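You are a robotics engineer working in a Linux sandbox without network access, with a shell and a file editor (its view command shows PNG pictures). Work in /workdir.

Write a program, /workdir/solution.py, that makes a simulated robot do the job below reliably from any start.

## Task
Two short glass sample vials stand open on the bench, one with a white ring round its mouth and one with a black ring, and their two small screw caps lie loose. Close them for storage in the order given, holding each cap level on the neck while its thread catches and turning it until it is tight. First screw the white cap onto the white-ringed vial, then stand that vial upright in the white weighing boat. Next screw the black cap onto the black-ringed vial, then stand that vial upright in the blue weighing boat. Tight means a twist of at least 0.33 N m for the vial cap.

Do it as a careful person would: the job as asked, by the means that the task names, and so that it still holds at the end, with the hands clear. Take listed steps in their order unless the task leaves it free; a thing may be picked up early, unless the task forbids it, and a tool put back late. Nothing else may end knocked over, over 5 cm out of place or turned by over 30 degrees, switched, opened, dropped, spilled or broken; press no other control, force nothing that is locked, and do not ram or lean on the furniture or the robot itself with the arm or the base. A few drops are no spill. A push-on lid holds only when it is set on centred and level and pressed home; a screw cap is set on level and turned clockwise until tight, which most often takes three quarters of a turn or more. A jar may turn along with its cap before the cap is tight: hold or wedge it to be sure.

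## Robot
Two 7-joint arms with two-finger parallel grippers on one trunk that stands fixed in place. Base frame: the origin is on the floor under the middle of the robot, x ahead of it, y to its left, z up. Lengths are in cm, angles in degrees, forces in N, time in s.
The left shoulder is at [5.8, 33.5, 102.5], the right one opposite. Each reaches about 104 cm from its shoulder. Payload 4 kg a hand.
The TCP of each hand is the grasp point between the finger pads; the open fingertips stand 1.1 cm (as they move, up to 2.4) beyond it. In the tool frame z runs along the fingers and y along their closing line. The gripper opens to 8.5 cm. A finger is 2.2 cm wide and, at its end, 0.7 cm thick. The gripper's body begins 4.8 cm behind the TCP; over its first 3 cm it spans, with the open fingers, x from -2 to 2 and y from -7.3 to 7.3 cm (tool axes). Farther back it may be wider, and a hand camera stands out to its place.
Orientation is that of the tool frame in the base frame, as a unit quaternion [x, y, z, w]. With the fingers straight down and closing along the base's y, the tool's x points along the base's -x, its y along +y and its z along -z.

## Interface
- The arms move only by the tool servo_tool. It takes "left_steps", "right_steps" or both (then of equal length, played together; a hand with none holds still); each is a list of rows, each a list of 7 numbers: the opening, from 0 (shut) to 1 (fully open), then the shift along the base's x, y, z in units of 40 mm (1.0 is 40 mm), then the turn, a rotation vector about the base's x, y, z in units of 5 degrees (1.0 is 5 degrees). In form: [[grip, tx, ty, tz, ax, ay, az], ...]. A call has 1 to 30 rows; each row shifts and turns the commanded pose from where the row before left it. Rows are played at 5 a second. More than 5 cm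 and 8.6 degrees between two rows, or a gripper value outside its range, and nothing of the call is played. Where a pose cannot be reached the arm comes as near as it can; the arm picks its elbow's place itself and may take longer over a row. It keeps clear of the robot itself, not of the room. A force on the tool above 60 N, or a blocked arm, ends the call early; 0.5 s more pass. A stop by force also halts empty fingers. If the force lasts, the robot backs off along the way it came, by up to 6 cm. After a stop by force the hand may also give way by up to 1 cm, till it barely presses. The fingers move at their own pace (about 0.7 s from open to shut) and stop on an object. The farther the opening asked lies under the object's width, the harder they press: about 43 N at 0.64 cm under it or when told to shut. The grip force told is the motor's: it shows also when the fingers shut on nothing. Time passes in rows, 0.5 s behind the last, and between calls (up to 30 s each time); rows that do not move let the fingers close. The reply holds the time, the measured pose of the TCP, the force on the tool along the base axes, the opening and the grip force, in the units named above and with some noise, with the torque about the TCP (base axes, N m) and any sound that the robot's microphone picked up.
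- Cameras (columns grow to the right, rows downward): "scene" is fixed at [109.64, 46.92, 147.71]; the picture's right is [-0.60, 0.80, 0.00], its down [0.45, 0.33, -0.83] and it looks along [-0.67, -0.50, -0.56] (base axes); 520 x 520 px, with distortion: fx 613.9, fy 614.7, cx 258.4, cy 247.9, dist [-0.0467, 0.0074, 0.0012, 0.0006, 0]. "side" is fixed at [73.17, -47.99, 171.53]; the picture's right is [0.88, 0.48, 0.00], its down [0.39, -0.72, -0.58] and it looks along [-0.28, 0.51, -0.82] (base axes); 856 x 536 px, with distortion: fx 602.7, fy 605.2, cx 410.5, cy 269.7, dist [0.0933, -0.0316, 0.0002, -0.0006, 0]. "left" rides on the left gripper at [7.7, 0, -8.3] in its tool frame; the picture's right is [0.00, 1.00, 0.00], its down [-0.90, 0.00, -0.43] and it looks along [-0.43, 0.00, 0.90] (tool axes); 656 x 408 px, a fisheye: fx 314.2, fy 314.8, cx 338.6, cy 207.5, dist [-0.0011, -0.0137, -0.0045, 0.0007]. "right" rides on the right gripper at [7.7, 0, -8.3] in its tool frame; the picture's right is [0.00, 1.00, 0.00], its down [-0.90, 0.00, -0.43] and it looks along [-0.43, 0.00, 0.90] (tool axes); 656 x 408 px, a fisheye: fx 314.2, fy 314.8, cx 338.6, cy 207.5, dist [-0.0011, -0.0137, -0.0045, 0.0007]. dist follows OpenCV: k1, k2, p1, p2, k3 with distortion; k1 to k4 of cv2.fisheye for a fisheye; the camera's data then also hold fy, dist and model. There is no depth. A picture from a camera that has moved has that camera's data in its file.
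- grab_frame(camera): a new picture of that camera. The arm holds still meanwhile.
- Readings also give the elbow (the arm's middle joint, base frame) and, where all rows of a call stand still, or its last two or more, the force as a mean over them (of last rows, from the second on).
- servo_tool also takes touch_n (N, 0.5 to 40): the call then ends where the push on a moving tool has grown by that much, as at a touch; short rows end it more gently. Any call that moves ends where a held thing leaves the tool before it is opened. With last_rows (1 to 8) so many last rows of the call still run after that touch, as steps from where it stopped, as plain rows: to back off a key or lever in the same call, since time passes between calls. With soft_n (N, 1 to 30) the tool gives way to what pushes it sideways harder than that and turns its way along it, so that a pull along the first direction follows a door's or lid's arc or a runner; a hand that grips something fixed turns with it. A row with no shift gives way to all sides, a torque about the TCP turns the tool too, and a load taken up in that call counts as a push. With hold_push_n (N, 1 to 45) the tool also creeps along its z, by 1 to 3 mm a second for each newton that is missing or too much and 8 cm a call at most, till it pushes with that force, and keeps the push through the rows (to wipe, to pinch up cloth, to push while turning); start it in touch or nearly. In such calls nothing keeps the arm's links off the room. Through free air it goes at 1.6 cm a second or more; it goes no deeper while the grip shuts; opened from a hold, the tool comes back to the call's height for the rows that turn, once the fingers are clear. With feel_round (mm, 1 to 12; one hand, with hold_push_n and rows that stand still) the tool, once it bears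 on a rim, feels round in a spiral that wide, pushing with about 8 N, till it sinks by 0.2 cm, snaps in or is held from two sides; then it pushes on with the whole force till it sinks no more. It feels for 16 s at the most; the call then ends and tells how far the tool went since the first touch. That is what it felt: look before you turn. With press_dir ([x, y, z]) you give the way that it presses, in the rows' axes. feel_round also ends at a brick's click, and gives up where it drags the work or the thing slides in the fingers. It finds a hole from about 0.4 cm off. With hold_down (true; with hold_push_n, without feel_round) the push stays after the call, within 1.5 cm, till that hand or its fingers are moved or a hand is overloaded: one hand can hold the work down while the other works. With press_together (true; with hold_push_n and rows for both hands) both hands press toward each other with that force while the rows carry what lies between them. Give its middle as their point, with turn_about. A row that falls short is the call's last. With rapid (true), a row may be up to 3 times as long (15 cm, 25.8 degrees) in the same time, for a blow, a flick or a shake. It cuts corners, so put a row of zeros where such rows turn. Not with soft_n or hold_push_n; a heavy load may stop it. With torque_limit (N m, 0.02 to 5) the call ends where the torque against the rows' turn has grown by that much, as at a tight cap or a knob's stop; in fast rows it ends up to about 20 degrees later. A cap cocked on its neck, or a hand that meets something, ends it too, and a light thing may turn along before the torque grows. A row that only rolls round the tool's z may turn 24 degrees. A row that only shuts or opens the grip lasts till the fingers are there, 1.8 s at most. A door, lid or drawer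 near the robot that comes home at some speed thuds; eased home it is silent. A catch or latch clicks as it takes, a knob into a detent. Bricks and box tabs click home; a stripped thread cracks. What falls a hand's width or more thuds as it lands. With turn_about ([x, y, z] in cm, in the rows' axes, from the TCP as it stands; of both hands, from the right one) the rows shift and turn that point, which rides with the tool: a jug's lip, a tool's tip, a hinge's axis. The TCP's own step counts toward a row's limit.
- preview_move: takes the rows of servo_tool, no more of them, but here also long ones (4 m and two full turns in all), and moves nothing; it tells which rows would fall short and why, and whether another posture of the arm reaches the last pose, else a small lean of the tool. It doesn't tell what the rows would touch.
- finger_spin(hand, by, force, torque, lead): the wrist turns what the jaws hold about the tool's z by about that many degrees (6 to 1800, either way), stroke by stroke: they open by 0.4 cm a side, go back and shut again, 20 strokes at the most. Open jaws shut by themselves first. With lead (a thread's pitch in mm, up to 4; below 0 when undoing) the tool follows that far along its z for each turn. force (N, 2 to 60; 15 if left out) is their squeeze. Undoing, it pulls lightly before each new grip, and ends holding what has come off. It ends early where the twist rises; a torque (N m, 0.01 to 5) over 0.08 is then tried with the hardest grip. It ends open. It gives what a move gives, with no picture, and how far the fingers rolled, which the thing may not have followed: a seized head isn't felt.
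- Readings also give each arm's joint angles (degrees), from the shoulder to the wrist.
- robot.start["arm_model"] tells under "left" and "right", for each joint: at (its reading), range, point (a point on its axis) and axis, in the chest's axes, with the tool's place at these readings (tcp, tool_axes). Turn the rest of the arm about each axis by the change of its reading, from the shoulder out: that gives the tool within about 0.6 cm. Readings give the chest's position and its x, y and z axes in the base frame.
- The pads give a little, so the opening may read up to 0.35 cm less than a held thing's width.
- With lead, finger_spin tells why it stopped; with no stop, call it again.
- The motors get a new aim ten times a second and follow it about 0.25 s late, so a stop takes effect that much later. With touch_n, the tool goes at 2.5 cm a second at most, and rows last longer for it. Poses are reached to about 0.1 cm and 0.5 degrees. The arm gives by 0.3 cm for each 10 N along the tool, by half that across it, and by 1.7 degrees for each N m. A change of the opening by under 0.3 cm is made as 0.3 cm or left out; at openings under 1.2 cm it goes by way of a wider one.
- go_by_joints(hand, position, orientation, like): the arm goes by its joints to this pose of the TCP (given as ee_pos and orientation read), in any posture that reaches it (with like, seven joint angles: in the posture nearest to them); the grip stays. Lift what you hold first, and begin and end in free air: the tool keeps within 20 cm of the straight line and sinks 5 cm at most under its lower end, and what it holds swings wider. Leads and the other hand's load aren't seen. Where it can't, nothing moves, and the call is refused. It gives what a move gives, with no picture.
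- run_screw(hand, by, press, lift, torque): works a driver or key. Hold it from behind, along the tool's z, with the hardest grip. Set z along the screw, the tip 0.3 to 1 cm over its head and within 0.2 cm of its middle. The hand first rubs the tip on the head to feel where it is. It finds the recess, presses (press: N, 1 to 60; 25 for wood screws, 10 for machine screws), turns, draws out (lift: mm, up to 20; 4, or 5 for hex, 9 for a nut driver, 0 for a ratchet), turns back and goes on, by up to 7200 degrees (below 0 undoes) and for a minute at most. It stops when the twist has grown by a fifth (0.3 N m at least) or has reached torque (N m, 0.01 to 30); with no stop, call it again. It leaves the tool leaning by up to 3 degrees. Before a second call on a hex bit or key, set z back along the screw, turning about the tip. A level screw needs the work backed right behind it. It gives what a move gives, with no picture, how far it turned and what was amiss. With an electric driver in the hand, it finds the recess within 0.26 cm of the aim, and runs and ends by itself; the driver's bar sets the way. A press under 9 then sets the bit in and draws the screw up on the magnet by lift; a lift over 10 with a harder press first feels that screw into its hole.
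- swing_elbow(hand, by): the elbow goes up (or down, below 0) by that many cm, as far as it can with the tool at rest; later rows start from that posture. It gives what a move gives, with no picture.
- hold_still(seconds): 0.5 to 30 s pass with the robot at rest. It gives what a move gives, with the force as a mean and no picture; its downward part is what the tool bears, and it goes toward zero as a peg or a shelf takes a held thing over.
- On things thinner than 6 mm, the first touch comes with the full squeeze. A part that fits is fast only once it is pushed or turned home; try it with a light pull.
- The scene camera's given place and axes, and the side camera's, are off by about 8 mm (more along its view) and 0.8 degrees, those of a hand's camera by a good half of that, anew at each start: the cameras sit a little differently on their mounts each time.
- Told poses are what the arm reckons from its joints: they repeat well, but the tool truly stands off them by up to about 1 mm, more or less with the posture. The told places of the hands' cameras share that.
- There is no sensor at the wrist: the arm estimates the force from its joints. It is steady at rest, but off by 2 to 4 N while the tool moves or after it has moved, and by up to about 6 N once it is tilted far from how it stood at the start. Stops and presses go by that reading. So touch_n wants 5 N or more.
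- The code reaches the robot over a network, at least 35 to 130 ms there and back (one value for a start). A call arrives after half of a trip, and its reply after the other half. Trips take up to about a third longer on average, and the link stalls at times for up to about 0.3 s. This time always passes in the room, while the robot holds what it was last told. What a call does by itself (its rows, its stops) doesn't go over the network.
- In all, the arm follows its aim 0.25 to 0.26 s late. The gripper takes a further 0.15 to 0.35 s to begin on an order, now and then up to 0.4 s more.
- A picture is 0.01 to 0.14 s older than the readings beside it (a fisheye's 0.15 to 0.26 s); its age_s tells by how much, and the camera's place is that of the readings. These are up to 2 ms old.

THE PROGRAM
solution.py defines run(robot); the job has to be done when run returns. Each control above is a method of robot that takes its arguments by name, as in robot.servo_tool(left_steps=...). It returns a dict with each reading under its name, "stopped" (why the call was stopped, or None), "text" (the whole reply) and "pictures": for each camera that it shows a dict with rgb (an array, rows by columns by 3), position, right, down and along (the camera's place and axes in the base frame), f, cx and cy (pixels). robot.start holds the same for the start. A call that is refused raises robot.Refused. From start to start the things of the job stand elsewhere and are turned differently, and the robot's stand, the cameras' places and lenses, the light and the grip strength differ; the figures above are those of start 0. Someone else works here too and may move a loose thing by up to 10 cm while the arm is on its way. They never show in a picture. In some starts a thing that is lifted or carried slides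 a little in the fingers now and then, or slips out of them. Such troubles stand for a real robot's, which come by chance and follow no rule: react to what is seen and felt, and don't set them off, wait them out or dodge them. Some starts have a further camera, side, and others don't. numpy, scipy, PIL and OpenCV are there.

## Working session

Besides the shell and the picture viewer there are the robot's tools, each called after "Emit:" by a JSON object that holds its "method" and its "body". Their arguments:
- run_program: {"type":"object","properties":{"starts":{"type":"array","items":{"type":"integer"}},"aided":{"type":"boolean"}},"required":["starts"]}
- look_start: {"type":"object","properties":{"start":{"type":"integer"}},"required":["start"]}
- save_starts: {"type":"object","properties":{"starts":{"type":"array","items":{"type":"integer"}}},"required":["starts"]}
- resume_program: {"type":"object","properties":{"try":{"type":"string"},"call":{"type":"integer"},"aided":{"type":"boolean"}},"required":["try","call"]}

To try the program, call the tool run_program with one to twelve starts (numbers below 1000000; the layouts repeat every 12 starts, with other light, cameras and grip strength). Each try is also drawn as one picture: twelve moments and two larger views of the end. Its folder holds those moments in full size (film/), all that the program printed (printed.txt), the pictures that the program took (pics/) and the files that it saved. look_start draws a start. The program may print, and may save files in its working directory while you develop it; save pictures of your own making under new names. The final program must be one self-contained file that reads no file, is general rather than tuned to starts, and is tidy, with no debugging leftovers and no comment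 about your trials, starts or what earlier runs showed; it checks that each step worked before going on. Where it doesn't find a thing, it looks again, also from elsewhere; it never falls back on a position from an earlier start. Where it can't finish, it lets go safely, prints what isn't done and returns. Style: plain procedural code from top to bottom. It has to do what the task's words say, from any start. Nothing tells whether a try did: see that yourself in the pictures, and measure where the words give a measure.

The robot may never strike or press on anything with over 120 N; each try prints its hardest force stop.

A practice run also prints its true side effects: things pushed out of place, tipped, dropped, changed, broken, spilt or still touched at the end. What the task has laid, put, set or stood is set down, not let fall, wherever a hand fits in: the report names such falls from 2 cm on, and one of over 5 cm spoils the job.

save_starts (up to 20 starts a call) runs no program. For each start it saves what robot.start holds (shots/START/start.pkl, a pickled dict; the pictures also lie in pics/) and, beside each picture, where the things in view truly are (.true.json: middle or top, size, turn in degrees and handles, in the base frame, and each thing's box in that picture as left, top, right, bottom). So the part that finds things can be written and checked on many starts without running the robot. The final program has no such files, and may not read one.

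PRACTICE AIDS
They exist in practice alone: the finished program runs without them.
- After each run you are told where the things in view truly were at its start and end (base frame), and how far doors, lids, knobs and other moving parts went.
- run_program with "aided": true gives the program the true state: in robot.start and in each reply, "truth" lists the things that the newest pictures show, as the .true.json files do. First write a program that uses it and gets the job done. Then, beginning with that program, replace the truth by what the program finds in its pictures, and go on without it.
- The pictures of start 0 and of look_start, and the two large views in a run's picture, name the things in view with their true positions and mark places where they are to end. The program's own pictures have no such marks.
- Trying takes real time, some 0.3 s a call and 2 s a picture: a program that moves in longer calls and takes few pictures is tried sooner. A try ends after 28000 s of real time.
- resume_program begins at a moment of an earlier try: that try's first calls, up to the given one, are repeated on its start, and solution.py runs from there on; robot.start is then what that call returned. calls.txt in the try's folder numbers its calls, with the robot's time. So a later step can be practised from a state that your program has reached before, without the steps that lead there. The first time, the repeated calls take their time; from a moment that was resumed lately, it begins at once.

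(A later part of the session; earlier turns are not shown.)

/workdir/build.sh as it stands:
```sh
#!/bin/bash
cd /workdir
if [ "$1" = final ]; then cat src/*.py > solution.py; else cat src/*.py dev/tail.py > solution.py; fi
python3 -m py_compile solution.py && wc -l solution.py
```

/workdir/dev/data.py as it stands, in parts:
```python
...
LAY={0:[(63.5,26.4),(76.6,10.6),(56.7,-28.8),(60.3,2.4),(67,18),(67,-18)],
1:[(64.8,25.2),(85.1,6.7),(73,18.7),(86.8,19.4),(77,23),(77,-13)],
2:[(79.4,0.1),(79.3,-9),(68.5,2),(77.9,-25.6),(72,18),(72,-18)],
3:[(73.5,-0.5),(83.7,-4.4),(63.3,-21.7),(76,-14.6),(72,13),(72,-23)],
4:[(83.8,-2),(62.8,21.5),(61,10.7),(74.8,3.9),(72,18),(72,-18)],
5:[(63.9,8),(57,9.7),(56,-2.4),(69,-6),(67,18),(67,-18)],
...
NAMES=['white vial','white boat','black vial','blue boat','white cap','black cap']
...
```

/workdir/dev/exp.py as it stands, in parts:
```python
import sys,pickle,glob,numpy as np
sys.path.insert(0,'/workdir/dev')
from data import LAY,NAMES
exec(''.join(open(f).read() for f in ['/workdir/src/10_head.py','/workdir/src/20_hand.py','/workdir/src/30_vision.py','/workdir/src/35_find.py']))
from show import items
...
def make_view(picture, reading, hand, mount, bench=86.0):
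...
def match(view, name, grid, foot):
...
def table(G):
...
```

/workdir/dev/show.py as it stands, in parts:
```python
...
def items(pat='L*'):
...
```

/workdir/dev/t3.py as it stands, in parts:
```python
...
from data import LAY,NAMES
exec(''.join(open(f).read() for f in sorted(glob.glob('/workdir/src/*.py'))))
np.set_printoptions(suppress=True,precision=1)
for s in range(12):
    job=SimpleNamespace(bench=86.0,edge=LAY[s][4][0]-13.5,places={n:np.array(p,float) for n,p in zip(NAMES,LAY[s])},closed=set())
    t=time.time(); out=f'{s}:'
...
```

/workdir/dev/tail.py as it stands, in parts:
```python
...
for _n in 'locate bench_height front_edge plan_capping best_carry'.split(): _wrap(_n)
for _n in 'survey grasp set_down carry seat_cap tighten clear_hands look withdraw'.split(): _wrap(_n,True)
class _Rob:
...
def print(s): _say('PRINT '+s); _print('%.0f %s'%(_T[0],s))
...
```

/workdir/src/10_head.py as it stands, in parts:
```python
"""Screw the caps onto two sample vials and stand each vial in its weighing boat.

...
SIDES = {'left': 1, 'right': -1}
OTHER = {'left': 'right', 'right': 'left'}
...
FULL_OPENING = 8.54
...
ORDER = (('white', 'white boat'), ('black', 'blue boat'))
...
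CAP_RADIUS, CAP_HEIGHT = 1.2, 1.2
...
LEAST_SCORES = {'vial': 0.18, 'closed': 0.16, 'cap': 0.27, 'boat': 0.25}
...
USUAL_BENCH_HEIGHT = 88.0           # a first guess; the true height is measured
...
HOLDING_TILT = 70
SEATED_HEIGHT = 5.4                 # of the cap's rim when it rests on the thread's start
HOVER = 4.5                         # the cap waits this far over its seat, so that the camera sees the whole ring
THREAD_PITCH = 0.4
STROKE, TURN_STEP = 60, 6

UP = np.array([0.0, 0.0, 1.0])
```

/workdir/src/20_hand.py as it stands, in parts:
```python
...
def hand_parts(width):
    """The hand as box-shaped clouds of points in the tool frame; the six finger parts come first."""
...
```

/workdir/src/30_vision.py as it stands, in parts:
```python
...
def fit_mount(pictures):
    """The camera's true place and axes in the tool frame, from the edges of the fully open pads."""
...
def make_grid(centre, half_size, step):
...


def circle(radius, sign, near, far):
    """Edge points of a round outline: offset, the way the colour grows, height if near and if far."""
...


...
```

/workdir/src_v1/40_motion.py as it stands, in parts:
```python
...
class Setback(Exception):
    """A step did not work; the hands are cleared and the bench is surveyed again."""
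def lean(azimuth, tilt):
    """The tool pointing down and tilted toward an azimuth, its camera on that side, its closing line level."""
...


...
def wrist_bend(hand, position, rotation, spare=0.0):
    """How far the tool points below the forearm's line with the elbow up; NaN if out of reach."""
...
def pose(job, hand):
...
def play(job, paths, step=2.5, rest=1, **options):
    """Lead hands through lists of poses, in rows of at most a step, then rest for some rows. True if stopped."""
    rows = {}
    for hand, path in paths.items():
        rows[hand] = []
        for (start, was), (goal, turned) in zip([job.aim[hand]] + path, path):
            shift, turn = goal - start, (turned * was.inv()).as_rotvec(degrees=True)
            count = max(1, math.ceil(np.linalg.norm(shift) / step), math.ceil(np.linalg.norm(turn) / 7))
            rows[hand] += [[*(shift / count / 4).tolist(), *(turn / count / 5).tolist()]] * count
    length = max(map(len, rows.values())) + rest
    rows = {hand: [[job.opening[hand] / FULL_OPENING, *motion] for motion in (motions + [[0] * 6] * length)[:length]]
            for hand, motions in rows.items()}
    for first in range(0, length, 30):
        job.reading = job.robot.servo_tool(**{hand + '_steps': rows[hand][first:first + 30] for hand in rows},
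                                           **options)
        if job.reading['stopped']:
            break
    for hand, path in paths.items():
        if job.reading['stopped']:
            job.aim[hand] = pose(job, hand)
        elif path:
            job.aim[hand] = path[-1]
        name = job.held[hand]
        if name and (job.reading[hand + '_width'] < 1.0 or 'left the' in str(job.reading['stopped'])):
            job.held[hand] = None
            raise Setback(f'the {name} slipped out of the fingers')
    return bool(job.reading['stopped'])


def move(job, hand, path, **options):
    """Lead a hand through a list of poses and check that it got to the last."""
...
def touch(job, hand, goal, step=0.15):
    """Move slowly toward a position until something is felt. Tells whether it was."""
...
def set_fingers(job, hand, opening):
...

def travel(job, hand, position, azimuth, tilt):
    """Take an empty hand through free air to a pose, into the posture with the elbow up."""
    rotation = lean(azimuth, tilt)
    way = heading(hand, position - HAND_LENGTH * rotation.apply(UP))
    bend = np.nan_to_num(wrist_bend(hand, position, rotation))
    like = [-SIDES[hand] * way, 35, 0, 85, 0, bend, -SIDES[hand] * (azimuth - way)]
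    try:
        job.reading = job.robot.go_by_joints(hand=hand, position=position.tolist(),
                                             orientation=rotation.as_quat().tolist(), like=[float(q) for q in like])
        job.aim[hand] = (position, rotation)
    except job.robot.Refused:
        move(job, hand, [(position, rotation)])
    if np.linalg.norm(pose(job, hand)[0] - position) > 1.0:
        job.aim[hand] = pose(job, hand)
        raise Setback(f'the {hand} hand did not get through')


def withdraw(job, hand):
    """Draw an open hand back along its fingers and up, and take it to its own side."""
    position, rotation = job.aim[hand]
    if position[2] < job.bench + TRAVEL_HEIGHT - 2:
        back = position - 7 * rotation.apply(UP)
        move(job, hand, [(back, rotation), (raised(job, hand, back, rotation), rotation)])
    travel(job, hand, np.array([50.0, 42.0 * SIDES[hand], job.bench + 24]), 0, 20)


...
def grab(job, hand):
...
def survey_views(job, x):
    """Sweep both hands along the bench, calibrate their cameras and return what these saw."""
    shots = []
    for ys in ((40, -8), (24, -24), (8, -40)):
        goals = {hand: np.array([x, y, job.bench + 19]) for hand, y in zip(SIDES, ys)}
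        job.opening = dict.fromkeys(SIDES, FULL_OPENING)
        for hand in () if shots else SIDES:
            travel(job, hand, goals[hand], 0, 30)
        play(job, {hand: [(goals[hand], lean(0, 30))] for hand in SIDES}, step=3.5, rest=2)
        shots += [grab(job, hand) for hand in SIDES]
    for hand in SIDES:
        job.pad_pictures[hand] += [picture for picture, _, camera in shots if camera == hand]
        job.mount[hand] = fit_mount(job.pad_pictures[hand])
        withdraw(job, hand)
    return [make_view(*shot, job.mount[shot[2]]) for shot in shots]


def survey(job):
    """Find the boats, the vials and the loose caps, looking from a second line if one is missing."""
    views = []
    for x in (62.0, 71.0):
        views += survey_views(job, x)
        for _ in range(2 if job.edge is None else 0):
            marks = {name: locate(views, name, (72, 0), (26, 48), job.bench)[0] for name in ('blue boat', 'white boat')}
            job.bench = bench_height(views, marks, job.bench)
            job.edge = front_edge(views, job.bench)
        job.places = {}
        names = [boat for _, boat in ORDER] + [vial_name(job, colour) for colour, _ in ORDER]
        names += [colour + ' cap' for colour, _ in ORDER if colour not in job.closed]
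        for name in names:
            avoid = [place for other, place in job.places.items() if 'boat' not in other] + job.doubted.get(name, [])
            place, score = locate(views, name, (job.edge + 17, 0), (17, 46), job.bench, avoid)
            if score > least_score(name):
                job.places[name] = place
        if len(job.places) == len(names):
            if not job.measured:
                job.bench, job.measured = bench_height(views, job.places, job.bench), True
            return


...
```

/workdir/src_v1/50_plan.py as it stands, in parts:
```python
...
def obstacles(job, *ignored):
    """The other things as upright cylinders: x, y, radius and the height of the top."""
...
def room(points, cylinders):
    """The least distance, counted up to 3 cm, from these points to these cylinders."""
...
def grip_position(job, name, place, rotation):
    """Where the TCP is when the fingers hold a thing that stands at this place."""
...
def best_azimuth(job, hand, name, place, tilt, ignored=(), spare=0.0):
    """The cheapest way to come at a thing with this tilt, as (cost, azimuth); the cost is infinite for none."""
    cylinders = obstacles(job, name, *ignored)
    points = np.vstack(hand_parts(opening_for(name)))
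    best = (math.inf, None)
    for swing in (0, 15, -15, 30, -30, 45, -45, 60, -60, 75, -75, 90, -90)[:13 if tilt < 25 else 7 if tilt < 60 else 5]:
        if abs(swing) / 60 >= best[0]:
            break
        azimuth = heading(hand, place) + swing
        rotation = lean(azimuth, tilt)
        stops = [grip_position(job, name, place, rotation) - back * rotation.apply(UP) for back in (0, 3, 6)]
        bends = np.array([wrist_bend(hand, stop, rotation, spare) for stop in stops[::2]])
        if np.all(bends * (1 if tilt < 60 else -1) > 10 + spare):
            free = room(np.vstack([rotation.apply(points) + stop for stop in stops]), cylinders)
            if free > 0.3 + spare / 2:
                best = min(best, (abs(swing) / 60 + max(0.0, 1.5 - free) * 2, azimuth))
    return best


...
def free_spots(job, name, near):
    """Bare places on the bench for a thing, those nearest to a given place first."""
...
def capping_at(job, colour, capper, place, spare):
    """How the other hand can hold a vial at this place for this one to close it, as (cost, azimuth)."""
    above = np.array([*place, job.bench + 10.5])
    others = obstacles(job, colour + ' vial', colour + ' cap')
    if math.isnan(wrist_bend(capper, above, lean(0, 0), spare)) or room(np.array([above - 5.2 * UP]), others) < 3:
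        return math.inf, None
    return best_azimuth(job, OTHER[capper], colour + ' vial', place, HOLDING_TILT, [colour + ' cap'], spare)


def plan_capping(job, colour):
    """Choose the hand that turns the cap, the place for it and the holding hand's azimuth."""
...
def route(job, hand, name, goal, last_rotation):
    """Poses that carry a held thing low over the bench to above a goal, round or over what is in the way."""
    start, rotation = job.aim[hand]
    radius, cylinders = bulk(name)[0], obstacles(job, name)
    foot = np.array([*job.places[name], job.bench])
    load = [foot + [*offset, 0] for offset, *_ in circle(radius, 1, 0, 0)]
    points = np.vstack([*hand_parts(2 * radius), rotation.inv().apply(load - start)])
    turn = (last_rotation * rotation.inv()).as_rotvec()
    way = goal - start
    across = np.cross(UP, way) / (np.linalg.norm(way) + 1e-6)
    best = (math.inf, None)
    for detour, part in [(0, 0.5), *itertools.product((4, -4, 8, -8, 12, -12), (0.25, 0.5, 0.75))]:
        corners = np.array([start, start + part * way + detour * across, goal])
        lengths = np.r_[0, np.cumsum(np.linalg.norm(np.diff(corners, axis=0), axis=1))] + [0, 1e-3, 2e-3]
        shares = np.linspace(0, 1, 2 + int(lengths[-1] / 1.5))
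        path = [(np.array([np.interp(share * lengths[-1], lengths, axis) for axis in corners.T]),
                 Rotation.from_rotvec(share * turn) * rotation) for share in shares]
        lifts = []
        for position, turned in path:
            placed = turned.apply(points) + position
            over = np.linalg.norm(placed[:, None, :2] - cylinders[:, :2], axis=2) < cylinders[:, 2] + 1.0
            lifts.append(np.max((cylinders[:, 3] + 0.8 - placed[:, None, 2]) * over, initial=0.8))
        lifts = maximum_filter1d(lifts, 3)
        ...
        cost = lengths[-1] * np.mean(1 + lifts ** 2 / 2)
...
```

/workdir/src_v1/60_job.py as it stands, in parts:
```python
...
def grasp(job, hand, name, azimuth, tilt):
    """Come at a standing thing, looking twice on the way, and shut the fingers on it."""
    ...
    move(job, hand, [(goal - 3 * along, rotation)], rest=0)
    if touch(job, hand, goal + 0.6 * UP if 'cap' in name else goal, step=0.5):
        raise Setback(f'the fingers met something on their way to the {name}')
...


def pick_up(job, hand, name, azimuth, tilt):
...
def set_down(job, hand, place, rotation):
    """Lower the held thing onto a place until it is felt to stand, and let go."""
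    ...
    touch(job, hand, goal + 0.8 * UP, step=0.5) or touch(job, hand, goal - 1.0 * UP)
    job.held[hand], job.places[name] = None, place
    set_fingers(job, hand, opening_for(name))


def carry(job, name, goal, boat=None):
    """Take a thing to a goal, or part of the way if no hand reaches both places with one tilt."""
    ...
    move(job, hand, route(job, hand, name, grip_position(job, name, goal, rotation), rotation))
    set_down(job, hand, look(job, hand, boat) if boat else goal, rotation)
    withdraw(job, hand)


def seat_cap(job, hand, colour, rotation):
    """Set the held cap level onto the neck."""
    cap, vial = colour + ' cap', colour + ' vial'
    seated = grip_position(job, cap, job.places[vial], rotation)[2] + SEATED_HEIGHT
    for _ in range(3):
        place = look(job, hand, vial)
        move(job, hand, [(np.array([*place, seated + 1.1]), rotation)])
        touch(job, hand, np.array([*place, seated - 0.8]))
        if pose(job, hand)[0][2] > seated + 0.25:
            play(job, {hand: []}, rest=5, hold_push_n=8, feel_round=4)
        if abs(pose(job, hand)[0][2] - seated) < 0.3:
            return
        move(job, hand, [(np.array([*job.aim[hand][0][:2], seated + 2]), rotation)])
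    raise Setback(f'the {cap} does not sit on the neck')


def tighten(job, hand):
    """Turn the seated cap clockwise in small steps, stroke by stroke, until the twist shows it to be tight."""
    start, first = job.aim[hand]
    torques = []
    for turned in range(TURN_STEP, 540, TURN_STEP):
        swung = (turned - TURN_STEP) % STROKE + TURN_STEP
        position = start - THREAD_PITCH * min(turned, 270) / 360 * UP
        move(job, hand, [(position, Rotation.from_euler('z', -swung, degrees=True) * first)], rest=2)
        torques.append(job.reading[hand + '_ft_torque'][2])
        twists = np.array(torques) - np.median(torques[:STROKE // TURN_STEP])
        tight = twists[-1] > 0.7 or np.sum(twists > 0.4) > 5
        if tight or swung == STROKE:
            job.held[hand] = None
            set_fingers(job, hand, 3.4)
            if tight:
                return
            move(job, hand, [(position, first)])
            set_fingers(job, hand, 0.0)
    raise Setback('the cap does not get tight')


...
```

```bash
cd /workdir && cat > src/35_find.py <<'E'
def locate(views, name, centre, half_size, foot, taken=(), last=None):
    """The place within a window where the views together best show a thing, and how well they do.

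    Places taken by other things are passed over; the place where it was last seen is favoured.
    """
    coarse = 0.3 if 'boat' in name else 0.15
    for step, half in ((coarse, half_size), (coarse / 5, 2 * coarse)):
        grid = make_grid(centre, half, step)
        total, weights = 0.0, 0.0
        for view in views:
            score, share = match(view, name, grid, foot)
            slant = np.linalg.norm(grid - view.origin[:2], axis=2) / (view.origin[2] - foot)
            weight = share * np.exp(-slant ** 2) if len(views) > 1 else 6.0
            total, weights = total + weight * score, weights + weight
        score = total / (weights + 0.3)
        for place in taken:
            score[np.linalg.norm(grid - place, axis=2) < 2.0] *= 0.3
        favour = 0.12 * (np.linalg.norm(grid - last, axis=2) < 1.2) if last is not None and step == coarse else 0.0
        best = np.unravel_index(np.argmax(score + favour), score.shape)
        centre = grid[best].astype(float)
    return centre, float(score[best])


def least_score(name):
    return LEAST_SCORES[name.split()[1]]


E
python3 - <<'E'
def sub(f,a,b):
    s=open(f).read(); assert s.count(a)==1,(f,a,s.count(a)); open(f,'w').write(s.replace(a,b))
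s=open('src_v1/35_find.py').read()
open('src/35_find.py','a').write(s[s.index('def bench_height'):s.index('def least_score')])
f='src/40_motion.py'
sub(f,'''        if name and (job.reading[hand + '_width'] < 1.0 or 'left the' in str(job.reading['stopped'])):''','''        if name and (job.reading[hand + '_width'] < 1.5 or 'left the tool' in str(job.reading['stopped'])):''')
sub(f,'''def travel(job''','''def let_go(job, hand):
    job.held[hand] = None
    if job.opening[hand] == 0:
        set_fingers(job, hand, max(job.reading[hand + '_width'], 2 * CAP_RADIUS) + 1.1)


def travel(job''')
sub(f,'''    travel(job, hand, np.array([50.0, 42.0 * SIDES[hand], job.bench + 24]), 0, 20)''','''    park = np.array([50.0, 42.0 * SIDES[hand], job.bench + 24])
    if np.linalg.norm(position - park) > 3:
        travel(job, hand, park, 0, 20)''')
s=open(f).read()
a=s.index("    return [make_view(*shot, job.mount")
s=s[:a]+'''    return [make_view(job, *shot) for shot in shots]


def find_things(job, views):
    """The places of those boats, vials and loose caps that the views show, and the names of the others."""
    names = [boat for _, boat in ORDER] + [vial_name(job, colour) for colour, _ in ORDER]
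    names += [colour + ' cap' for colour, _ in ORDER if colour not in job.closed]
    found = {}
    for name in names:
        taken = [place for other, place in found.items() if 'boat' not in other]
        place, score = locate(views, name, (job.edge + 17, 0), (17, 46), job.bench, taken, job.places.get(name))
        if score > least_score(name):
            found[name] = place
    return found, [name for name in names if name not in found]


def measure_bench(job, views):
    """Find the bench's height and front edge: roughly by the boats, then finely by all the things."""
    for _ in range(2):
        boats = {boat: locate(views, boat, (72, 0), (26, 48), job.bench)[0] for _, boat in ORDER}
        job.bench = bench_height(views, boats, job.bench)
    job.edge = front_edge(views, job.bench)
    job.bench = bench_height(views, find_things(job, views)[0], job.bench)


def survey(job):
    """Refresh the places of all things, looking from a second line if need be. Returns what was not seen."""
    views = []
    for x in (62.0, 71.0):
        views += survey_views(job, x)
        if job.edge is None:
            measure_bench(job, views)
        found, missing = find_things(job, views)
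        if not missing:
            break
    job.places.update(found)
    return missing


def vial_name(job, colour):
    return colour + (' closed' if colour in job.closed else ' vial')


def look(job, hand, name):
    """Refresh a thing's place with a hand's camera and return it. It must be near where it was thought to be."""
    views = [make_view(job, *grab(job, hand))]
    expected = job.places[name]
    taken = [place for other, place in job.places.items() if other != name and 'boat' not in other + name]
    place, score = locate(views, name, expected, 11.0, job.bench, taken, expected)
    if score < least_score(name):
        raise Setback(f'the {name} is not where it was seen')
    job.places[name] = place
    if np.linalg.norm(place - expected) > 1.5:
        raise Setback(f'the {name} has been moved')
    return place


'''
open(f,'w').write(s)

f='src/50_plan.py'
sub(f,'''    for swing in (0, 15, -15, 30, -30, 45, -45, 60, -60, 75, -75, 90, -90)[:13 if tilt < 25 else 7 if tilt < 60 else 5]:
        if abs(swing) / 60 >= best[0]:
            break
''','''    widest = 90 if tilt < 25 else 45 if tilt < 60 else 30
    wanted = (0, 30, -30)[job.setbacks % 3]         # after a setback, come from another side
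    for cost, swing in sorted((abs(swing - wanted) / 60, swing) for swing in range(-widest, widest + 1, 15)):
        if cost >= best[0]:
            break
''')
sub(f,"(abs(swing) / 60 + max(0.0, 1.5 - free) * 2, azimuth)","(cost + max(0.0, 1.5 - free) * 2, azimuth)")
sub(f,'''    above = np.array([*place, job.bench + 10.5])
    others = obstacles(job, colour + ' vial', colour + ' cap')
    if math.isnan(wrist_bend(capper, above, lean(0, 0), spare)) or room(np.array([above - 5.2 * UP]), others) < 3:
''','''    above = grip_position(job, colour + ' cap', place, lean(0, 0)) + (SEATED_HEIGHT + HOVER) * UP
    neck = np.array([[*place, job.bench + SEATED_HEIGHT]])
    others = obstacles(job, colour + ' vial', colour + ' cap')
    if math.isnan(wrist_bend(capper, above, lean(0, 0), spare - 0.7)) or room(neck, others) < 3:
''')
sub(f,'''    foot = np.array([*job.places[name], job.bench])
    load = [foot + [*offset, 0] for offset, *_ in circle(radius, 1, 0, 0)]
    points = np.vstack([*hand_parts(2 * radius), rotation.inv().apply(load - start)])
''','''    foot = np.array([(*offset, job.bench) for offset, *_ in circle(radius, 1, 0, 0)])
    load = rotation.inv().apply(foot - grip_position(job, name, (0, 0), rotation))
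    points = np.vstack([*hand_parts(2 * radius), load])
''')
sub(f,"(cylinders[:, 3] + 0.8 - placed","(cylinders[:, 3] + 1.2 - placed")

f='src/60_job.py'
s=open(f).read()
a=s.index("    job.held[hand], job.places[name] = None, place")
b=s.index("def carry")
s=s[:a]+'''    job.places[name] = place
    let_go(job, hand)


'''+s[b:]
a=s.index("    set_down(job, hand, look(job, hand, boat)")
s=s[:a]+'''    set_down(job, hand, look(job, hand, boat) if boat else goal, rotation)


def seat_cap(job, hand, colour, rotation):
    """Set the held cap level onto the neck and let it settle there. Returns the position that grips it."""
    cap, vial = colour + ' cap', colour + ' vial'
    height = grip_position(job, cap, job.places[vial], rotation)[2] + SEATED_HEIGHT
    for _ in range(2):
        move(job, hand, [(np.array([*job.places[vial], height + HOVER]), rotation)])
        place = look(job, hand, vial)
        move(job, hand, [(np.array([*place, height + 1.3]), rotation)])
        touch(job, hand, np.array([*place, height - 0.8]))
        if pose(job, hand)[0][2] > height + 0.25:
            play(job, {hand: []}, rest=5, hold_push_n=8, feel_round=4)
        position = pose(job, hand)[0]
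        seated = abs(position[2] - height) < 0.3
        if seated:
            let_go(job, hand)
        play(job, {hand: [(job.aim[hand][0] + 1.5 * UP, rotation)]}, step=0.8, rest=2)
        job.aim[hand] = pose(job, hand)         # a felt push leaves the commanded pose unknown
        if seated:
            return position
    raise Setback(f'the {cap} does not sit on the neck')


def tighten(job, hand, start, rotation):
    """Turn the seated cap clockwise in small steps, stroke by stroke. Tells whether it ran down and got tight."""
    torques = []
    for turned in range(0, 540, STROKE):
        position = start - THREAD_PITCH * min(turned, 270) / 360 * UP
        let_go(job, hand)
        move(job, hand, [(position, rotation)])
        set_fingers(job, hand, 0.0)
        for swung in range(TURN_STEP, STROKE + 1, TURN_STEP):
            pressed = position - (0.05 + THREAD_PITCH * swung / 360) * UP
            move(job, hand, [(pressed, Rotation.from_euler('z', -swung, degrees=True) * rotation)], rest=2)
            torques.append(job.reading[hand + '_ft_torque'][2])
            twists = np.array(torques) - np.median(torques[:2 * STROKE // TURN_STEP])
            if twists[-1] > 0.7 or np.sum(twists > 0.4) > 5 or np.sum(twists > 0.33) > 15:
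                return turned + swung > 150
    return False


def take_cap_off(job, hand, cap):
    """Unscrew a cap that did not go on properly and hold it over the neck."""
    job.reading = job.robot.finger_spin(hand=hand, by=-540, lead=-10 * THREAD_PITCH, force=40, torque=1.0)
    position, rotation = job.aim[hand] = pose(job, hand)
    set_fingers(job, hand, 0.0)
    job.held[hand] = cap
    move(job, hand, [(position + 3 * UP, rotation)], step=0.5)


def close_vial(job, colour):
    """Do the next step toward closing a vial: bring it or its cap within reach, or screw the cap on."""
    vial, cap = colour + ' vial', colour + ' cap'
    capper, place, azimuth = plan_capping(job, colour)
    if np.any(place != job.places[vial]):
        return carry(job, vial, place)
    _, cap_azimuth = best_azimuth(job, capper, cap, job.places[cap], 0)
    if cap_azimuth is None:
        for spot in free_spots(job, cap, job.places[cap]):
            if best_azimuth(job, capper, cap, spot, 0, spare=1.0)[0] < 1:
                return carry(job, cap, spot)
        raise Setback(f'there is no place to pick the {cap} up from')
    holder, rotation = OTHER[capper], lean(azimuth + STROKE / 2, 0)
    pick_up(job, capper, cap, cap_azimuth, 0)
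    foot = grip_position(job, cap, place, rotation)
    move(job, capper, route(job, capper, cap, foot, rotation) + [(foot + (SEATED_HEIGHT + HOVER) * UP, rotation)])
    look(job, capper, vial)
    grasp(job, holder, vial, azimuth, HOLDING_TILT)
    if not tighten(job, capper, seat_cap(job, capper, colour, rotation), rotation):
        take_cap_off(job, capper, cap)
        raise Setback(f'the {cap} did not run down the thread')
    job.closed.add(colour)
    job.places[colour + ' closed'] = job.places.pop(vial)
    del job.places[cap]


def clear_hands(job):
    """Let go of what stands, set down what is still carried, and take the hands out of the way."""
    for hand in sorted(SIDES, key=lambda hand: (bool(job.held[hand]), job.aim[hand][1].apply(UP)[2])):
        name = job.held[hand]
        if name:
            position, rotation = job.aim[hand]
            spots = free_spots(job, name, position[:2])
            spot = next((spot for spot in spots
                         if wrist_bend(hand, grip_position(job, name, spot, rotation) + 6 * UP, rotation) > 10), spots[0])
            move(job, hand, route(job, hand, name, grip_position(job, name, spot, rotation), rotation))
            set_down(job, hand, spot, rotation)
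        let_go(job, hand)
        withdraw(job, hand)


def is_stored(job, colour, boat, missing):
    """Whether the closed vial was seen standing upright in its boat."""
    vial = colour + ' closed'
    return (colour in job.closed and vial not in missing and boat in job.places
            and np.linalg.norm(job.places[vial] - job.places[boat]) < 1.5)


def next_step(job, colour, boat, missing):
    """Do the next thing that this vial needs."""
    for name in (vial_name(job, colour), boat if colour in job.closed else colour + ' cap'):
        if name in missing:
            raise Setback(f'the {name} cannot be found')
    if colour in job.closed:
        carry(job, colour + ' closed', job.places[boat], boat)
    else:
        close_vial(job, colour)


def run(robot):
    job = SimpleNamespace(robot=robot, reading=robot.start, opening=dict.fromkeys(SIDES, FULL_OPENING),
                          held=dict.fromkeys(SIDES), pad_pictures={hand: [] for hand in SIDES}, mount={},
                          bench=USUAL_BENCH_HEIGHT, edge=None, places={}, closed=set(), setbacks=0)
    job.aim = {hand: pose(job, hand) for hand in SIDES}
    left = ORDER
    for step in range(MOST_STEPS + 3):
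        try:
            clear_hands(job)
            if step >= MOST_STEPS or job.setbacks >= MOST_SETBACKS:
                break
            missing = survey(job)
            left = [(colour, boat) for colour, boat in ORDER if not is_stored(job, colour, boat, missing)]
            if not left:
                print('Both vials are closed tight and stand in their boats.')
                break
            next_step(job, *left[0], missing)
            job.setbacks = 0
        except Setback as setback:
            print(f'Setback: {setback}.')
            job.setbacks += 1
    for colour, boat in left:
        closing = '' if colour in job.closed else 'is not closed and '
        print(f'Not done: the {colour}-ringed vial {closing}does not stand in the {boat}.')
'''
open(f,'w').write(s)
sub('src/10_head.py',"STROKE, TURN_STEP = 60, 6\n","STROKE, TURN_STEP = 60, 6\nMOST_STEPS, MOST_SETBACKS = 25, 4   # steps in all, setbacks in a row\n")
sub('dev/tail.py',"'survey grasp set_down carry seat_cap tighten clear_hands look withdraw'","'survey grasp set_down carry seat_cap tighten clear_hands look withdraw take_cap_off'")
sub('dev/t3.py',"closed=set())","closed=set(),setbacks=0)")
E
./build.sh; python3 dev/t3.py | cut -c1-200
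cat > dev/t5.py <<'E'
# the real program's vision on the logged looks and first surveys
import sys,pickle,glob,time; sys.path.insert(0,'/workdir/dev')
from data import LAY,NAMES
from show import items
from exp import table
exec(''.join(open(f).read() for f in sorted(glob.glob('/workdir/src/*.py'))))
pat=sys.argv[2] if len(sys.argv)>2 else ''
if 's' in sys.argv[1]:
  for f in sorted(glob.glob(f'/workdir/set/S{pat}*.pkl')):
    D=pickle.load(open(f,'rb')); s=int(f.split('_')[1][:-4]); sh=D['surveys'][0]['shots'][:6]; t=time.time()
    job=SimpleNamespace(bench=88.,edge=None,places={},closed=set(),mount={h:fit_mount([e['pic'] for e in sh if e['hand']==h]) for h in SIDES})
    V=[make_view(job,e['pic'],e['reading'],e['hand']) for e in sh]; measure_bench(job,V); F,m=find_things(job,V)
    print(s,'%.2f %.1f'%(job.bench,job.edge),m,' '.join('%.2f'%np.linalg.norm(F[n]-LAY[s%12][NAMES.index(n)]) for n in F),'%.0fs'%(time.time()-t))
if 'l' in sys.argv[1]:
    G={}
    for e in items(f'L{pat}*'):
        job=SimpleNamespace(bench=86.,mount={e['hand']:e['mount']}); n=e['name']; c=e['c']
        v=make_view(job,e['pic'],e['reading'],e['hand'])
        p,s=locate([v],n,c+[.31,-.2],1.5,86.)
        others=[np.array(q['centre'][:2]) for q in e['truth'] if q['name']!='weighing boat' and 'boat' not in n]+[c]
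        s2=locate([v],n,c,11,86.,others)[1]
        ray=c-v.origin[:2]; ray/=np.linalg.norm(ray)
        G.setdefault((n,e['ctx']),[]).append((np.linalg.norm(p-c),s,s2,(p-c)@ray,e['id']))
    table(G)
E
python3 dev/mkset.py 8 9 >/dev/null; python3 dev/t5.py sl
```

```text
868 solution.py
0: CAP l swing 0 boat ('l', 15) 1.8
    CAP r swing 0 boat ('r', 0) 0.0
    0.1
1: cap [77. 23.]->[70.5 24. ] ('l', 10) CAP l swing 0 boat ('l', 30) 3.2
    mv [73.  18.7]->[68.5 16. ] ('l', 5) cap [ 77. -13.]->[66.5  8. ] ('r', 15) CAP l swing 0 boat ('l', 25) 2.7
    0.7
2: mv [79.4  0.1]->[67.5 14. ] ('l', 25) cap [72. 18.]->[69.5 20. ] ('l', 5) CAP l swing 0 boat ('r', 20) 2.3
    mv [68.5  2. ]->[65.5 -8. ] ('l', 10) cap [ 72. -18.]->[ 69.5 -18. ] ('r', 5) CAP r swing 0 boat ('r', 10) 1.2
    0.3
3: mv [73.5 -0.5]->[65.5  8. ] ('l', 15) cap [72. 13.]->[67.5 16. ] ('l', 5) CAP l swing 0 boat ('r', 30) 3.2
    cap [ 72. -23.]->[ 69.5 -24. ] ('r', 5) CAP r swing 0 boat ('r', 10) 1.2
    0.3
4: mv [83.8 -2. ]->[65.5 -8. ] ('r', 30) cap [72. 18.]->[63.5 -2. ] ('l', 5) CAP r swing 0 boat ('l', 10) 1.2
    cap [ 72. -18.]->[65.5  6. ] ('r', 15) CAP l swing 0 boat ('l', 15) 1.8
    0.8
5: mv [63.9  8. ]->[68.5 24. ] ('l', 0) CAP l swing 0 boat ('l', 0) 0.0
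    CAP r swing 30 boat ('r', 5) 0.6
    0.2
6: mv [76.8  9.5]->[67.5 16. ] ('l', 15) cap [72. 13.]->[65.5  8. ] ('l', 5) CAP l swing 0 boat ('l', 20) 2.3
    mv [ 59.7 -14.9]->[ 65.5 -24. ] ('r', 0) cap [ 72. -23.]->[ 69.5 -20. ] ('r', 5) CAP r swing 0 boat ('r', 0) 0.0
    0.5
7: mv [80.5 17.1]->[67.5 16. ] ('l', 20) cap [72. 13.]->[65.5  8. ] ('l', 5) CAP l swing 0 boat ('r', 20) 2.3
    cap [ 72. -23.]->[ 69.5 -24. ] ('r', 5) CAP r swing 0 boat ('r', 15) 1.8
    0.3
8: CAP l swing -15 boat ('l', 0) 0.0
    CAP r swing 0 boat ('r', 5) 0.6
    0.1
9: mv [74.1  2.1]->[65.5 10. ] ('l', 15) cap [72. 23.]->[69.5 24. ] ('l', 5) CAP l swing 0 boat ('l', 30) 3.2
    mv [ 79.3 -15.4]->[ 69.5 -22. ] ('r', 15) cap [ 72. -13.]->[ 67.5 -14. ] ('r', 5) CAP r swing 0 boat ('r', 0) 0.0
    0.4
10: CAP l swing 0 boat ('l', 10) 1.2
    CAP r swing 0 boat ('r', 15) 1.8
    0.1
11: cap [72. 23.]->[69.5 24. ] ('l', 5) CAP l swing 0 boat ('l', 15) 1.8
    cap [ 72. -13.]->[ 67.5 -14. ] ('r', 5) CAP r swing 0 boat ('l', 20) 2.3
    0.2
0 85.98 53.2 [] 0.17 0.31 0.23 0.11 0.23 0.01 14s
2 85.91 58.0 [] 0.16 0.11 0.31 0.17 0.16 0.09 13s
12 85.87 53.0 [] 0.02 0.28 0.02 0.10 0.04 0.04 14s
13 86.16 63.0 [] 0.25 0.35 0.39 0.35 0.39 0.10 14s
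14 85.43 57.8 [] 0.24 0.16 0.26 0.31 0.37 0.09 14s
15 86.24 58.0 [] 0.33 0.31 0.15 0.21 0.04 0.32 13s
16 85.98 58.2 [] 0.15 0.21 0.12 0.09 0.12 0.09 13s
17 86.10 53.2 [] 0.23 0.31 0.23 0.37 0.20 0.37 12s
18 85.90 57.8 [] 0.28 0.17 0.11 0.20 0.17 0.34 12s
19 85.62 58.0 [] 0.12 0.40 0.06 0.17 0.12 0.29 12s
20 85.69 53.2 [] 0.21 0.14 0.20 0.01 0.19 0.06 11s
21 85.61 57.8 [] 0.40 0.30 0.22 0.19 0.41 0.19 12s
22 85.96 53.0 [] 0.18 0.02 0.18 0.19 0.17 0.23 12s
23 85.78 58.0 [] 0.14 0.10 0.10 0.07 0.09 0.06 12s
black cap    top far     n13 err 0.14/0.27 ray+0.13 (9:15:220) score 0.48/0.62 (9:13:212) false 0.32 ratio 1.95
black cap    top mid     n13 err 0.12/0.20 ray+0.11 (9:22:287) score 0.35/0.55 (9:13:214) false 0.27 ratio 2.22
black cap    top near    n13 err 0.06/0.12 ray+0.05 (9:22:207) score 0.34/0.43 (9:13:219) false 0.23 ratio 1.78
black closed top far     n 4 err 0.10/0.25 ray+0.09 (9:23:295) score 0.44/0.47 (9:19:343) false 0.31 ratio 1.45
black closed top mid     n 4 err 0.12/0.17 ray+0.08 (9:13:358) score 0.36/0.41 (9:19:345) false 0.26 ratio 1.78
black vial   held        n 6 err 0.09/0.12 ray+0.05 (9:14:282) score 0.44/0.45 (9:15:231) false 0.26 ratio 2.01
black vial   held+holder n 6 err 0.09/0.11 ray+0.01 (9:19:260) score 0.31/0.37 (9:22:175) false 0.30 ratio 1.22
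black vial   side far    n 6 err 0.20/0.29 ray-0.19 (9:23:196) score 0.31/0.45 (9:14:285) false 0.15 ratio 2.73
black vial   side mid    n 6 err 0.17/0.23 ray-0.16 (9:22:171) score 0.35/0.43 (9:19:256) false 0.14 ratio 2.80
black vial   top far     n 2 err 0.09/0.16 ray+0.06 (9:14:211) score 0.56/0.62 (9:13:184) false 0.22 ratio 2.52
black vial   top mid     n 2 err 0.05/0.07 ray+0.04 (9:14:213) score 0.54/0.63 (9:13:186) false 0.25 ratio 2.22
blue boat    held        n 4 err 0.17/0.25 ray-0.09 (9:23:303) score 0.43/0.49 (9:13:363) false 0.21 ratio 2.45
white boat   held        n 9 err 0.16/0.22 ray-0.02 (9:21:196) score 0.32/0.45 (9:21:225) false 0.28 ratio 1.36
white cap    top far     n19 err 0.09/0.17 ray+0.06 (9:14:76) score 0.59/0.66 (9:15:76) false 0.51 ratio 1.34
white cap    top mid     n19 err 0.06/0.13 ray+0.05 (9:14:46) score 0.60/0.66 (9:21:72) false 0.53 ratio 1.22
white cap    top near    n16 err 0.06/0.10 ray+0.02 (9:12:23) score 0.48/0.60 (9:14:83) false 0.49 ratio 1.20
white closed top far     n10 err 0.08/0.21 ray-0.02 (9:21:218) score 0.33/0.60 (9:21:218) false 0.28 ratio 1.81
white closed top mid     n10 err 0.08/0.44 ray+0.02 (9:14:184) score 0.29/0.46 (9:12:125) false 0.24 ratio 1.43
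white vial   held        n13 err 0.25/0.48 ray+0.25 (9:21:81) score 0.18/0.24 (9:21:81) false 0.20 ratio 1.00
white vial   held+holder n12 err 0.14/0.24 ray+0.08 (9:22:36) score 0.23/0.31 (9:14:96) false 0.20 ratio 1.51
white vial   side far    n12 err 0.14/0.23 ray-0.07 (9:15:90) score 0.49/0.54 (9:12:30) false 0.21 ratio 2.51
white vial   side mid    n12 err 0.12/0.28 ray-0.06 (8:2:102) score 0.52/0.55 (9:12:32) false 0.21 ratio 2.72
white vial   top far     n 8 err 0.10/0.20 ray+0.07 (9:21:29) score 0.36/0.50 (9:19:16) false 0.26 ratio 1.52
white vial   top mid     n 8 err 0.11/0.15 ray+0.10 (9:18:18) score 0.27/0.45 (9:19:18) false 0.23 ratio 1.65
```

```bash
cd /workdir && python3 - <<'E'
def sub(f,a,b):
    s=open(f).read(); assert s.count(a)==1,(f,a,s.count(a)); open(f,'w').write(s.replace(a,b))
f='src/60_job.py'
sub(f,"goal + 0.6 * UP if 'cap' in name","goal + 0.9 * UP if 'cap' in name")
E
./build.sh
```

```text
868 solution.py
```

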